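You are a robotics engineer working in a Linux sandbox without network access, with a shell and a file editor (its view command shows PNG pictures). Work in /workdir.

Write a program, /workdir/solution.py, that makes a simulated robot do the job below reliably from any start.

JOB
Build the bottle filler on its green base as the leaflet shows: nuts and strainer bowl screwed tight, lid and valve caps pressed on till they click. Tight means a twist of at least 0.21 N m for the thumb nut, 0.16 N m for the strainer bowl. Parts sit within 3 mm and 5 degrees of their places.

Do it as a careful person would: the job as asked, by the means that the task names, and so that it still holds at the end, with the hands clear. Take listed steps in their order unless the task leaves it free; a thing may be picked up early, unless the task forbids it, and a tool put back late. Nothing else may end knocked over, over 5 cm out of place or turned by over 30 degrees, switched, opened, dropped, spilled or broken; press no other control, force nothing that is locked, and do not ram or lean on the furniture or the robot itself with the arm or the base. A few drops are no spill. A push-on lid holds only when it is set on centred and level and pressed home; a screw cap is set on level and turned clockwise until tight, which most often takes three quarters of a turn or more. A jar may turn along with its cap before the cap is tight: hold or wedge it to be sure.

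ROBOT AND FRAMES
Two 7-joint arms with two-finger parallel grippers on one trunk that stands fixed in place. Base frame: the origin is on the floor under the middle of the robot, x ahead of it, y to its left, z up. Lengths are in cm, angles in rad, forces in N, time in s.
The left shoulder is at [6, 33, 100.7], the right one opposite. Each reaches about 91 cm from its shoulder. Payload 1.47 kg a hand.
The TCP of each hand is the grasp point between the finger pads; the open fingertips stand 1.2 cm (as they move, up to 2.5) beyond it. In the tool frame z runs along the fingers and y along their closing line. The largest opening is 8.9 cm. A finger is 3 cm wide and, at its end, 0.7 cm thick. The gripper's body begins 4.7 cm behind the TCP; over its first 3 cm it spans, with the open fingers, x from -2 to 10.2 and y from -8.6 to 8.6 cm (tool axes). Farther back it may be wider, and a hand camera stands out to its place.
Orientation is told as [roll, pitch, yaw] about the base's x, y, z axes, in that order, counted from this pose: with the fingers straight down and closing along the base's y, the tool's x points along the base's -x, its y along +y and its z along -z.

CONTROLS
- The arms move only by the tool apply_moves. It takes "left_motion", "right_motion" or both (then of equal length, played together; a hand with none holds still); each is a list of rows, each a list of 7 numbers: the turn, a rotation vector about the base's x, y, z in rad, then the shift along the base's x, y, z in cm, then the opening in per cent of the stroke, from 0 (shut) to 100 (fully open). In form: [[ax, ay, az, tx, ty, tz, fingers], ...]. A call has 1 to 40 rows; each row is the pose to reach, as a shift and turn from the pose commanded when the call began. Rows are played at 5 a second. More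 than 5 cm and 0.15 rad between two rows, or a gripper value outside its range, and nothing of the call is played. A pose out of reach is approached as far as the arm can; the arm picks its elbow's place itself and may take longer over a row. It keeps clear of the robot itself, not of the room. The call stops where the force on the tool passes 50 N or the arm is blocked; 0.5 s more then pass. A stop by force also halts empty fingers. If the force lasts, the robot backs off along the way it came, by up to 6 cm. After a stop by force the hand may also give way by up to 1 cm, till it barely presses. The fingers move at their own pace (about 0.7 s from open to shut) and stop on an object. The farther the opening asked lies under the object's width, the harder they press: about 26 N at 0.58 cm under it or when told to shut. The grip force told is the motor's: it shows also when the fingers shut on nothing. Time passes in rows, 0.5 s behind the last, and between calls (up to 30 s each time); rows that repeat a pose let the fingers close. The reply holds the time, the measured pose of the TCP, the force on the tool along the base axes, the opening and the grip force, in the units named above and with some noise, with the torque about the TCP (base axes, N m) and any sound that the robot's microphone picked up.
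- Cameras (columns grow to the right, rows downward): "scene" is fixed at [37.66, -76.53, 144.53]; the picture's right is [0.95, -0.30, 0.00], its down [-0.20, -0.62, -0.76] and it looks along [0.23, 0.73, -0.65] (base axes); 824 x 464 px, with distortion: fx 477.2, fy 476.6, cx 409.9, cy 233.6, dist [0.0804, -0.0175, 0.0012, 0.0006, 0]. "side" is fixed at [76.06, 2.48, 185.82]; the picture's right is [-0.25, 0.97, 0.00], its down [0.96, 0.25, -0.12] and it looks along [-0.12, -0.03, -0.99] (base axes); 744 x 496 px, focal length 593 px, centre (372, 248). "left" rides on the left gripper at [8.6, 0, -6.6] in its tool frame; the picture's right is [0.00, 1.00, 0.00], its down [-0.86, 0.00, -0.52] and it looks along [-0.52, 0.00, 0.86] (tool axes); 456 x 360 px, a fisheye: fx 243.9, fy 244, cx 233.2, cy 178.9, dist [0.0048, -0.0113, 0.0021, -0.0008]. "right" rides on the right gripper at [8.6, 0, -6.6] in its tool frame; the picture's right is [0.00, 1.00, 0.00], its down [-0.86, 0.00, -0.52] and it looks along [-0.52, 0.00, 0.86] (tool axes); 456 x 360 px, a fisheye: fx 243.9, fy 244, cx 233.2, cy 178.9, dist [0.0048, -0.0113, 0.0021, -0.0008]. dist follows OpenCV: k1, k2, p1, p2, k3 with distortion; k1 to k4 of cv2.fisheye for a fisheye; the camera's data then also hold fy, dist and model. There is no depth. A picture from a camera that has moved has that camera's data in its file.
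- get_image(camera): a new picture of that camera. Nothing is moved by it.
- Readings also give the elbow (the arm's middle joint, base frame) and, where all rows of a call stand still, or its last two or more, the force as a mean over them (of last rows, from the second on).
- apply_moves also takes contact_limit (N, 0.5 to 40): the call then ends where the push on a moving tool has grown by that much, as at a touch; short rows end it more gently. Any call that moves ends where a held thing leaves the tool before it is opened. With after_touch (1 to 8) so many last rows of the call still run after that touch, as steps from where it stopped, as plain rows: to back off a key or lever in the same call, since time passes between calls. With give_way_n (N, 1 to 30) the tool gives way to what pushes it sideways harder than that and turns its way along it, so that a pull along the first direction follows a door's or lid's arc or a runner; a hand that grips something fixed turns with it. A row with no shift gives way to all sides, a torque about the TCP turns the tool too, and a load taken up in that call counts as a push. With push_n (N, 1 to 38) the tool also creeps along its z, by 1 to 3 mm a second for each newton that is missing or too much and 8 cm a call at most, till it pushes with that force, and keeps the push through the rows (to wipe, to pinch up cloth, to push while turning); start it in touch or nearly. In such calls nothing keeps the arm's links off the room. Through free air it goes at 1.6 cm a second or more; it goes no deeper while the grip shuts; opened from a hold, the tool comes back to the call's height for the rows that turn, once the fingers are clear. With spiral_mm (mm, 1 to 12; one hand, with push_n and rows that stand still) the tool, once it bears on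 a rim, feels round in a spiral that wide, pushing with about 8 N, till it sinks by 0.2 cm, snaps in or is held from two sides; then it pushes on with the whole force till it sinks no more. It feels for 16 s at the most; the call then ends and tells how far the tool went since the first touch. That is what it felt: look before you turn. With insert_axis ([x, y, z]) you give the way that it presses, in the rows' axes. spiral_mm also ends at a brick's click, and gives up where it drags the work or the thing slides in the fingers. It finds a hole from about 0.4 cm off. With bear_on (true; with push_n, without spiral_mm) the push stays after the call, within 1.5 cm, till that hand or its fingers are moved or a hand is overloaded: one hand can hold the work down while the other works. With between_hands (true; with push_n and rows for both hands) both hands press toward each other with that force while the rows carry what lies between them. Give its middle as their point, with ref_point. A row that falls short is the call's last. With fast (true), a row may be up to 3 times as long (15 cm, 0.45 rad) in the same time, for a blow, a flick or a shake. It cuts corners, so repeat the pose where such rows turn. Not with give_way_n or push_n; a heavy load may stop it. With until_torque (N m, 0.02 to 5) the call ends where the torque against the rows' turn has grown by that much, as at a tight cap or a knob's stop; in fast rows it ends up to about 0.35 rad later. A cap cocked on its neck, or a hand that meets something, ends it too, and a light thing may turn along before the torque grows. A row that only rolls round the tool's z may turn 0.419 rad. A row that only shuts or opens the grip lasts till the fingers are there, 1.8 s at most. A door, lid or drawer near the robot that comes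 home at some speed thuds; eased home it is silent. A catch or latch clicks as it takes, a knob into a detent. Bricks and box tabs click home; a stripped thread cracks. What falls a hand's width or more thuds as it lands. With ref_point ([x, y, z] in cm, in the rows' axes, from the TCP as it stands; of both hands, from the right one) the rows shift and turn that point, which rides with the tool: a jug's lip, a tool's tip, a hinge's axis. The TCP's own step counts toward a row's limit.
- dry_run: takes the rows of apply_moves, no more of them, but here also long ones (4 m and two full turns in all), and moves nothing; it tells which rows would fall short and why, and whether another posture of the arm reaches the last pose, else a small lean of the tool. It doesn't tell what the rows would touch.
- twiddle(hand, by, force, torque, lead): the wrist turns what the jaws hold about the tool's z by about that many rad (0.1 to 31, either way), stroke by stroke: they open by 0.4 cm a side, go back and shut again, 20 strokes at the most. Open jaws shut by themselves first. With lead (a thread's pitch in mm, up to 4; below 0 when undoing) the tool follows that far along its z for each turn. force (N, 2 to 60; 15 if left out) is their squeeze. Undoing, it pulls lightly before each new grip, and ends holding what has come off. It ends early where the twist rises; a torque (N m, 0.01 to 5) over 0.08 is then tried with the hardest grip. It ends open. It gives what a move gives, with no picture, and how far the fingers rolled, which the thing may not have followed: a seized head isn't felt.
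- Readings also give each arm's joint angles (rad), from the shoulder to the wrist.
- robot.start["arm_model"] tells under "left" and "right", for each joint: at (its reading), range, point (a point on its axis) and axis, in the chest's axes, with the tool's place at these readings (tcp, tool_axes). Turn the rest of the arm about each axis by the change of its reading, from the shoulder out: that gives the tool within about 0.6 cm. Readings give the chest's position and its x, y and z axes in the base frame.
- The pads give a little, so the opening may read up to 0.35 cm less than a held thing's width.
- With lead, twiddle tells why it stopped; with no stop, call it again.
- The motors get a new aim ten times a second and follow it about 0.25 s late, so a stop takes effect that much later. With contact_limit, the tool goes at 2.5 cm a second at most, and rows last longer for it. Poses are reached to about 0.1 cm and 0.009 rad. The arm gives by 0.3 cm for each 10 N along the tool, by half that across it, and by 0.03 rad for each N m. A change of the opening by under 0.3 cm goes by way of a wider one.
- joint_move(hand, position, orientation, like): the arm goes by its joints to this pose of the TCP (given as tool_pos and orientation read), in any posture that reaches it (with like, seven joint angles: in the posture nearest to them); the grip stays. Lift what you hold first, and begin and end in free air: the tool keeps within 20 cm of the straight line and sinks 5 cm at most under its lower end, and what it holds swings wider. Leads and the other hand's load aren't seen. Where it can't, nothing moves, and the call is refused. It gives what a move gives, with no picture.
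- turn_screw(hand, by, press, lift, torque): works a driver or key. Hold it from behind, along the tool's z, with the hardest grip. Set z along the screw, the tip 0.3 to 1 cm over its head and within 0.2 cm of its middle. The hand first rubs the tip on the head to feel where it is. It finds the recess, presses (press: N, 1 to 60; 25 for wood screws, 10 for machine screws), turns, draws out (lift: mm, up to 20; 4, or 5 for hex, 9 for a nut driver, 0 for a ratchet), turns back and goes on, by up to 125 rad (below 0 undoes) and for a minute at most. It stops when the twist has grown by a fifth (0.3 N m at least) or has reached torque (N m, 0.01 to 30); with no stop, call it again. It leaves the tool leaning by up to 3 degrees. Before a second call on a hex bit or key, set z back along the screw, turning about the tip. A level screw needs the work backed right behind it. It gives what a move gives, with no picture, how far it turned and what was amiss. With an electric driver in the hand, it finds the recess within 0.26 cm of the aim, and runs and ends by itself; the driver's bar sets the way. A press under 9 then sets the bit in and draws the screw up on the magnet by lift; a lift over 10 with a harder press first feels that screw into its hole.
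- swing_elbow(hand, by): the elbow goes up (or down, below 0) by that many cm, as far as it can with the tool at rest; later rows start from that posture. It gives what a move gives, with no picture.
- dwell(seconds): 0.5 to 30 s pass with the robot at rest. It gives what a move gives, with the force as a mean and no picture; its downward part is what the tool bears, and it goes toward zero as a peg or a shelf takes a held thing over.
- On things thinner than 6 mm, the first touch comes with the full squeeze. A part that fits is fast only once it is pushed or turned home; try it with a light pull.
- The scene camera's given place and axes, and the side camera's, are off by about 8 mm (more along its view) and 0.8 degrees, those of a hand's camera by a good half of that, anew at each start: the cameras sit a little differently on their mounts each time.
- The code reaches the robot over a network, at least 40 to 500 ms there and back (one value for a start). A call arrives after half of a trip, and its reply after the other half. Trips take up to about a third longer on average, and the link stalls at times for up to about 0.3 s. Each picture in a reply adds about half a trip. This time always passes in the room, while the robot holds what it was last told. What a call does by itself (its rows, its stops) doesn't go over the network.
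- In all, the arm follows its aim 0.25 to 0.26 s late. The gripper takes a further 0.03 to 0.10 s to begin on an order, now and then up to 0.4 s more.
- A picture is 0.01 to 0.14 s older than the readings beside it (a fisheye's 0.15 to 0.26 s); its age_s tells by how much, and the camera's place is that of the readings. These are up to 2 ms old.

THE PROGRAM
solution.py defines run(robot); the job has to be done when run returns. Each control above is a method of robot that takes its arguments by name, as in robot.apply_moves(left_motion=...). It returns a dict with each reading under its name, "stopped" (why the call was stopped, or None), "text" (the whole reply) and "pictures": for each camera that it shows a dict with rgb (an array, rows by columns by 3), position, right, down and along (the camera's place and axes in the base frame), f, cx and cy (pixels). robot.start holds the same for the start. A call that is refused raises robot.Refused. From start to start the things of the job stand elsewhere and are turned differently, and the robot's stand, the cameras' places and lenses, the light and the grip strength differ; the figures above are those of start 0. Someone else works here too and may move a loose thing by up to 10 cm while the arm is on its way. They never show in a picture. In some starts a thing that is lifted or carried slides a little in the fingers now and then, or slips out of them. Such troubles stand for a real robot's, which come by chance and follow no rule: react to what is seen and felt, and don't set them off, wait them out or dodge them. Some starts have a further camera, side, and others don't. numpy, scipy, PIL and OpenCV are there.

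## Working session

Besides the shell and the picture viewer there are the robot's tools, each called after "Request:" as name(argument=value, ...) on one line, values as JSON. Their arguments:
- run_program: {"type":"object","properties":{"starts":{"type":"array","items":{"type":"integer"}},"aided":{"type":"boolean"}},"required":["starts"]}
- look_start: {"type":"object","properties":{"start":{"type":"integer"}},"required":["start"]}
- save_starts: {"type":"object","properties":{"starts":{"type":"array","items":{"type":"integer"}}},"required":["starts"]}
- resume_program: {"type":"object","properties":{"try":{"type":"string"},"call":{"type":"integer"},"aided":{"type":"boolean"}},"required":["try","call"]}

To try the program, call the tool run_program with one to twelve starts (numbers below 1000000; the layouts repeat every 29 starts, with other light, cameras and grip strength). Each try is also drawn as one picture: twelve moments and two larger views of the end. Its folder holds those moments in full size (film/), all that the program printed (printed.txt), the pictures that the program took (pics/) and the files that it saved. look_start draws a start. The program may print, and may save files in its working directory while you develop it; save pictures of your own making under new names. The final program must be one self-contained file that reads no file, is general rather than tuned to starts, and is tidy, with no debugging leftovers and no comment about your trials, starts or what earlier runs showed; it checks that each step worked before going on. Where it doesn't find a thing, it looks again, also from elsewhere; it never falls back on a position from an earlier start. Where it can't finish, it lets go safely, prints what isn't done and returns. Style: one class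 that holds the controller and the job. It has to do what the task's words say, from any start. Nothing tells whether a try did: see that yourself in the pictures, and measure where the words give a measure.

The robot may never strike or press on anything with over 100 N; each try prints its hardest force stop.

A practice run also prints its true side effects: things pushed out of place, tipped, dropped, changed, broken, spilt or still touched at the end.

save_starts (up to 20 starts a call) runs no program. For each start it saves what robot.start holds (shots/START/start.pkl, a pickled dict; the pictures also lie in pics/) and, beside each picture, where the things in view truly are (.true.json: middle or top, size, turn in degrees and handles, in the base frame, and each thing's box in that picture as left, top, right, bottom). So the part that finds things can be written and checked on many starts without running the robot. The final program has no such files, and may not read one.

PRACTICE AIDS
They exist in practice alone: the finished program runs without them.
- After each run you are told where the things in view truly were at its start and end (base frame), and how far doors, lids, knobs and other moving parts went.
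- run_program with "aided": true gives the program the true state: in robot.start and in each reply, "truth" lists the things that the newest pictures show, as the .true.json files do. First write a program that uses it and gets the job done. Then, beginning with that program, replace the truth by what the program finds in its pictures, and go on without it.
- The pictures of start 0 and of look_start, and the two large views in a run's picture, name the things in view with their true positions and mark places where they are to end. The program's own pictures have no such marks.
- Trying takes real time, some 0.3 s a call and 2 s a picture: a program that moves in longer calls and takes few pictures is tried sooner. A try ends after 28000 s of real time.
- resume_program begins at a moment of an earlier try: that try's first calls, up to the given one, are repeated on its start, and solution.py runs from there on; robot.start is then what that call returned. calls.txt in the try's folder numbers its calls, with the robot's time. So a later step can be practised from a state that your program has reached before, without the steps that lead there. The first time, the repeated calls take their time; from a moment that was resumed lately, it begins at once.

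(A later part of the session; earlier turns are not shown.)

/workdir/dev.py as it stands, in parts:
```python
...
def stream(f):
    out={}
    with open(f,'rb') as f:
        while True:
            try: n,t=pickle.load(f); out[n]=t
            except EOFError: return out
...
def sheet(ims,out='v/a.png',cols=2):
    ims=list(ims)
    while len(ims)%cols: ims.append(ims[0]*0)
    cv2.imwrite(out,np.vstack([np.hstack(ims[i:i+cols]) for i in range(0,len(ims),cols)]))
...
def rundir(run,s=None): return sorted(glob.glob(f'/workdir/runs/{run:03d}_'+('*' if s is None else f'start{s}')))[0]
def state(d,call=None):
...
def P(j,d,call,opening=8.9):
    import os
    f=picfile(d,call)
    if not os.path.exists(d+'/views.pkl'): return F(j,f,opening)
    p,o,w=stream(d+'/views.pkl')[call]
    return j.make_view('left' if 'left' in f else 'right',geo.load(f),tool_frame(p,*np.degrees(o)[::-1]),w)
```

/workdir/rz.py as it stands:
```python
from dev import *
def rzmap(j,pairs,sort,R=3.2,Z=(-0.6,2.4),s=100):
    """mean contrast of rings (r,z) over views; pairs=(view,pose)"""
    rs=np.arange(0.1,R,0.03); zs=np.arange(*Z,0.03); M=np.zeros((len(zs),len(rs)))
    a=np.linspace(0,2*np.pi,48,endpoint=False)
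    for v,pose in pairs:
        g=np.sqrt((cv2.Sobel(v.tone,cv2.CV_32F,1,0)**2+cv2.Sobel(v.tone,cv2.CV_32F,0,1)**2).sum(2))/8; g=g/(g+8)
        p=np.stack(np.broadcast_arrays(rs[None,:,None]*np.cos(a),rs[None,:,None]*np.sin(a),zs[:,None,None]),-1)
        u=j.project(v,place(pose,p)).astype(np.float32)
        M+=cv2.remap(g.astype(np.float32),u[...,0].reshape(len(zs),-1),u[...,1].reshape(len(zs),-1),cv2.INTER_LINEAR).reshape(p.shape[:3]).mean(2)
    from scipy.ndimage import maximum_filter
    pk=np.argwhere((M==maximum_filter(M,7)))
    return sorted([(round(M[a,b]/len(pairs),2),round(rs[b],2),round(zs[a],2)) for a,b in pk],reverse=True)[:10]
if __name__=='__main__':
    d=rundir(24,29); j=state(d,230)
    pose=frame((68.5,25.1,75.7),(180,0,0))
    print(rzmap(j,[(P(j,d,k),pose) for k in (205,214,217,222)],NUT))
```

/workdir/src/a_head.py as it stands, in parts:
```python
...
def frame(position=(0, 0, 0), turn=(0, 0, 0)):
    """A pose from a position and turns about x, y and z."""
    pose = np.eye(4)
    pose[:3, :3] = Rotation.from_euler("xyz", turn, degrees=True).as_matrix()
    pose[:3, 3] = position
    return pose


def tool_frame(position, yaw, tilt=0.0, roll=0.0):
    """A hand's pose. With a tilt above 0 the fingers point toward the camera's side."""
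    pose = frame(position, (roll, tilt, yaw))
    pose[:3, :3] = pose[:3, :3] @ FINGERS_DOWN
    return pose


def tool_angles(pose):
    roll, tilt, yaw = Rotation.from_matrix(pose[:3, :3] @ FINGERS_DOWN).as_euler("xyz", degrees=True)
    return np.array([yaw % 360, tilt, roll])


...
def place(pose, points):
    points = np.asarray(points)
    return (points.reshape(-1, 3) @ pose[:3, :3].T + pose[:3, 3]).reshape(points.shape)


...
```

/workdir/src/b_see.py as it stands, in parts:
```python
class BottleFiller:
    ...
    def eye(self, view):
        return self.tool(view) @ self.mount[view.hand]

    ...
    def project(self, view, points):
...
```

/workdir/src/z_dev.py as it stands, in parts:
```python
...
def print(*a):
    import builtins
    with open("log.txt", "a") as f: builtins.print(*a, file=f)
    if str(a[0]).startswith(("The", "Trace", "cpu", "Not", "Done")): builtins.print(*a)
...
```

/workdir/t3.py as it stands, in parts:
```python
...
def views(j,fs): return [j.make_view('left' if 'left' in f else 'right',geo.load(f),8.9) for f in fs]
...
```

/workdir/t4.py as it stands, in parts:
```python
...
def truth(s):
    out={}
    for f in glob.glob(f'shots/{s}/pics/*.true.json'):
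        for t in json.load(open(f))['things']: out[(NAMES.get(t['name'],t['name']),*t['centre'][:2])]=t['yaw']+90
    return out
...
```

View /workdir/runs/026_start1/film.png

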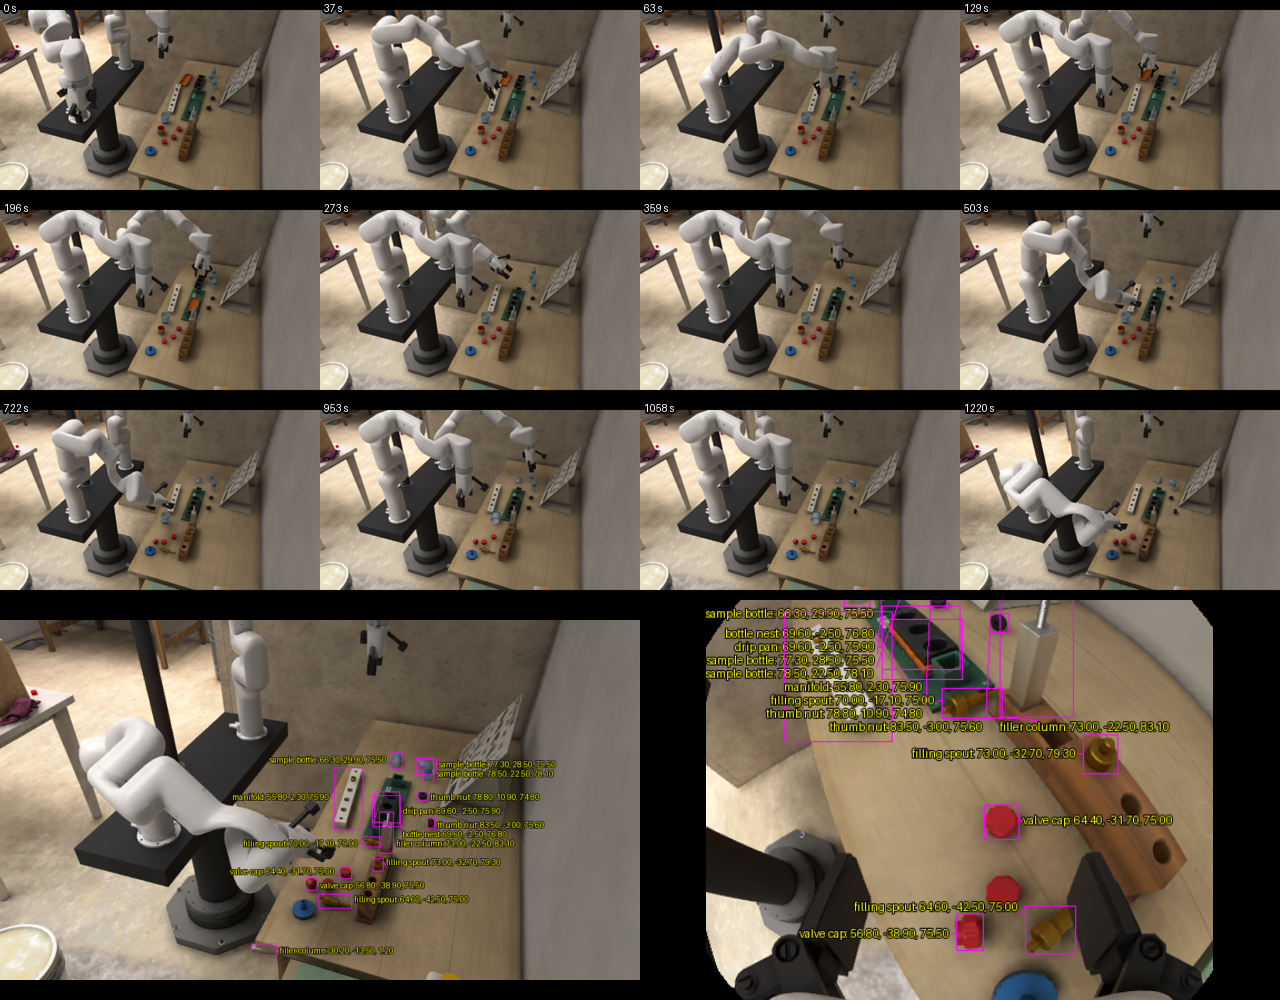

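```bash
cd /workdir; export OMP_NUM_THREADS=1 OPENBLAS_NUM_THREADS=1; cat > t1.py <<'E'
from dev import *
R=[]
for d in sorted(glob.glob('runs/02[2346]_*')):
    A=stream(d+'/arms.pkl'); last=None
    for n,r in A.items():
        ro,t,y=np.degrees(r['left_orientation']); p=tool_frame(r['left_tool_pos'],y,t,ro)
        if last is not None and np.linalg.norm(p[:3,3]-last)<1: continue
        last=p[:3,3]
        s=np.array(r['chest position'])+(6,33,0); w=p[:3,3]-24.7*p[:3,2]-s; L=np.linalg.norm(w); u=w/L
        nn=-p[:3,2]; nn=nn-(nn@u)*u; nn/=np.linalg.norm(nn)
        a=np.clip((29.7**2-42.5**2+L*L)/(2*L),-29,29); rr=np.sqrt(29.7**2-a*a)
        e=np.array(r['left_elbow'])-s
        R.append((int(d[5:8]),n,L,e@u,np.linalg.norm(e-(e@u)*u),(s+a*u+rr*nn)[1],(s+e)[1],(s+w)[1],r['left_joint angles'][2],*tool_angles(p)[:2],s[1]))
R=np.array(R); print(len(R),R[:,-1].min(),R[:,-1].max())
for lo in range(25,75,5):
    m=(R[:,2]>lo)&(R[:,2]<lo+5)
    if m.any(): print(lo,m.sum(),R[m,3].mean().round(1),R[m,4].mean().round(1))
print(np.percentile(R[:,6]-R[:,5],[0,1,10,50,90,99,100]))
print(R[np.argsort(-R[:,6])[:25]].round(1))
print(R[np.argsort(-R[:,5])[:10]].round(1))
E
python3 t1.py; grep -l "leant" runs/02*/log.txt
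```

```text
1650 32.96 33.03
25 1 4.5 29.5
30 4 7.3 28.7
35 11 10.6 27.6
40 20 13.9 26.2
45 47 15.6 25.3
50 173 18.5 23.3
55 329 20.7 21.2
60 235 24.0 17.5
65 693 27.6 11.0
70 137 28.7 7.8
[-24.6  -15.62 -11.2   -4.66   2.29  10.66  18.89]
[[ 26.  137.   54.8  20.9  21.2  54.6  54.8  46.4   1.2 121.2  52.5  33. ]
 [ 26.  177.   64.2  25.   16.2  51.   54.3  48.8   1.4  96.7  50.1  33. ]
 [ 26.  181.   63.6  24.6  16.9  50.4  54.   47.5   1.4  99.8  48.   33. ]
 [ 26.  178.   64.5  24.9  15.9  50.8  53.9  48.9   1.4  96.8  50.   33. ]
 [ 26.  138.   57.6  21.9  20.4  51.2  52.3  45.5   1.2 119.7  45.1  33. ]
 [ 26.  174.   68.6  27.7  11.4  48.8  51.   50.9   1.4  89.2  54.7  33. ]
 [ 26.  517.   66.   25.7  14.5  51.6  49.5  52.    0.9  90.2  55.   33. ]
 [ 26.   83.   51.2  17.4  24.2  41.9  48.2  42.    0.9  83.5  15.1  33. ]
 [ 26.  198.   64.2  25.   16.6  52.9  48.2  52.1   0.7  90.1  55.1  33. ]
 [ 26.   87.   51.2  17.4  24.3  41.8  47.6  42.    0.9  83.5  15.1  33. ]
 [ 26.   89.   53.3  18.4  23.4  41.6  47.6  42.1   0.9  83.5  15.1  33. ]
 [ 26.   79.   51.4  17.2  23.8  41.7  47.2  41.9   1.   85.2  15.1  33. ]
 [ 26.   78.   48.4  15.8  25.2  43.2  46.   41.1   1.  103.5  18.5  33. ]
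 [ 26.  477.   66.6  26.5  14.3  44.3  44.8  48.9   0.7  90.1  24.9  33. ]
 [ 26.  106.   62.   24.3  17.6  38.1  43.6  34.1   0.7  89.   14.9  33. ]
 [ 24.  853.   38.6  18.4  23.4  48.8  43.4  26.5   1.3 120.   45.   33. ]
 [ 26.  112.   62.2  23.6  17.9  38.   43.3  34.1   0.8  89.   14.9  33. ]
 [ 26.  110.   62.1  23.8  17.5  38.1  43.2  34.1   0.8  89.   14.9  33. ]
 [ 26.  102.   62.2  23.9  17.5  38.   43.1  34.1   0.8  89.   14.9  33. ]
 [ 24.  208.   55.7  19.2  22.7  33.8  40.4  41.1  -1.5 180.   -0.2  33. ]
 [ 26.  182.   65.5  25.9  15.1  32.1  39.6  29.7   1.  179.8   0.2  33. ]
 [ 26.   84.   55.6  19.4  22.6  33.9  38.3  41.2  -1.4 179.9  -0.1  33. ]
 [ 26.  189.   66.2  26.5  13.9  37.6  37.2  41.8   0.1 159.8  10.1  33. ]
 [ 26.  185.   67.   26.8  13.1  37.4  37.2  41.8   0.1 159.8  10.1  33. ]
 [ 26.  193.   66.3  26.4  13.5  37.5  37.1  41.8   0.1 160.3  10.1  33. ]]
[[ 26.  453.   51.8  17.4  24.7  54.9  36.7  39.8   0.2  89.8  54.9  33. ]
 [ 26.  137.   54.8  20.9  21.2  54.6  54.8  46.4   1.2 121.2  52.5  33. ]
 [ 26.   66.   42.5  11.1  27.7  53.5  34.8  51.4  -0.7 120.   44.9  33. ]
 [ 24.  203.   51.4  16.9  24.4  53.5  28.9  49.4  -0.9 120.1  45.1  33. ]
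 [ 26.  198.   64.2  25.   16.6  52.9  48.2  52.1   0.7  90.1  55.1  33. ]
 [ 24.  214.   38.3   8.8  28.5  52.5  33.2  40.3  -0.  120.   45.1  33. ]
 [ 24.  477.   38.1   8.9  28.6  51.7  33.7  35.7  -0.3 120.   45.1  33. ]
 [ 26.  517.   66.   25.7  14.5  51.6  49.5  52.    0.9  90.2  55.   33. ]
 [ 26.  138.   57.6  21.9  20.4  51.2  52.3  45.5   1.2 119.7  45.1  33. ]
 [ 26.  177.   64.2  25.   16.2  51.   54.3  48.8   1.4  96.7  50.1  33. ]]
runs/026_start1/log.txt
```

```bash
cd /workdir; export OMP_NUM_THREADS=1 OPENBLAS_NUM_THREADS=1; cat > t1.py <<'E'
from rz import *
# nut upright, close views while held/picked; lying cap undersides
pairs=[]
for s in (30,31,33,34):
    d=rundir(24,s); j=state(d,400); T=stream(d+'/truth.pkl')
    for l in open(d+'/log.txt'):
        if ' pick ' in l and 'thumb nut' in l:
            n=int(l.split()[0][1:]); v=[float(x) for x in re.findall(r'-?\d+\.\d*',l.split('thumb nut')[1])[:3]]
            pairs.append((j,P(j,d,n),frame(v)))
ims=[]
for j,v,p in pairs[:6]:
    im=np.clip((v.lens['rgb'][:,:,::-1]/255.)**0.6*300,0,255).astype(np.uint8)
    u=j.project(v,place(p,(0,0,1))); dd=np.linalg.norm(j.eye(v)[:3,3]-p[:3,3]); w=int(1300/dd)
    ims.append(cv2.resize(cv2.getRectSubPix(im,(w,w),(float(u[0]),float(u[1]))),(260,260),interpolation=cv2.INTER_CUBIC))
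d=rundir(26,1); V=sorted(stream(d+'/views.pkl'))
for n0,n1,c,w0 in ((263,282,(56.8,-38.9,75.5),1300),(411,438,(62.3,-17.5,76.6),2600),(516,537,(83.5,-3,75.6),1300)):
    j=state(d,n1)
    for k in [v for v in V if n0<v<=n1]:
        v=P(j,d,k); im=np.clip((v.lens['rgb'][:,:,::-1]/255.)**0.7*280,0,255).astype(np.uint8)
        u=j.project(v,np.array(c)); dd=np.linalg.norm(j.eye(v)[:3,3]-c); w=int(w0/dd)
        ims.append(cv2.resize(cv2.getRectSubPix(im,(w,w),(float(u[0]),float(u[1]))),(260,260),interpolation=cv2.INTER_CUBIC))
sheet(ims,cols=6)
E
python3 t1.py
```

```text
(no output)
```

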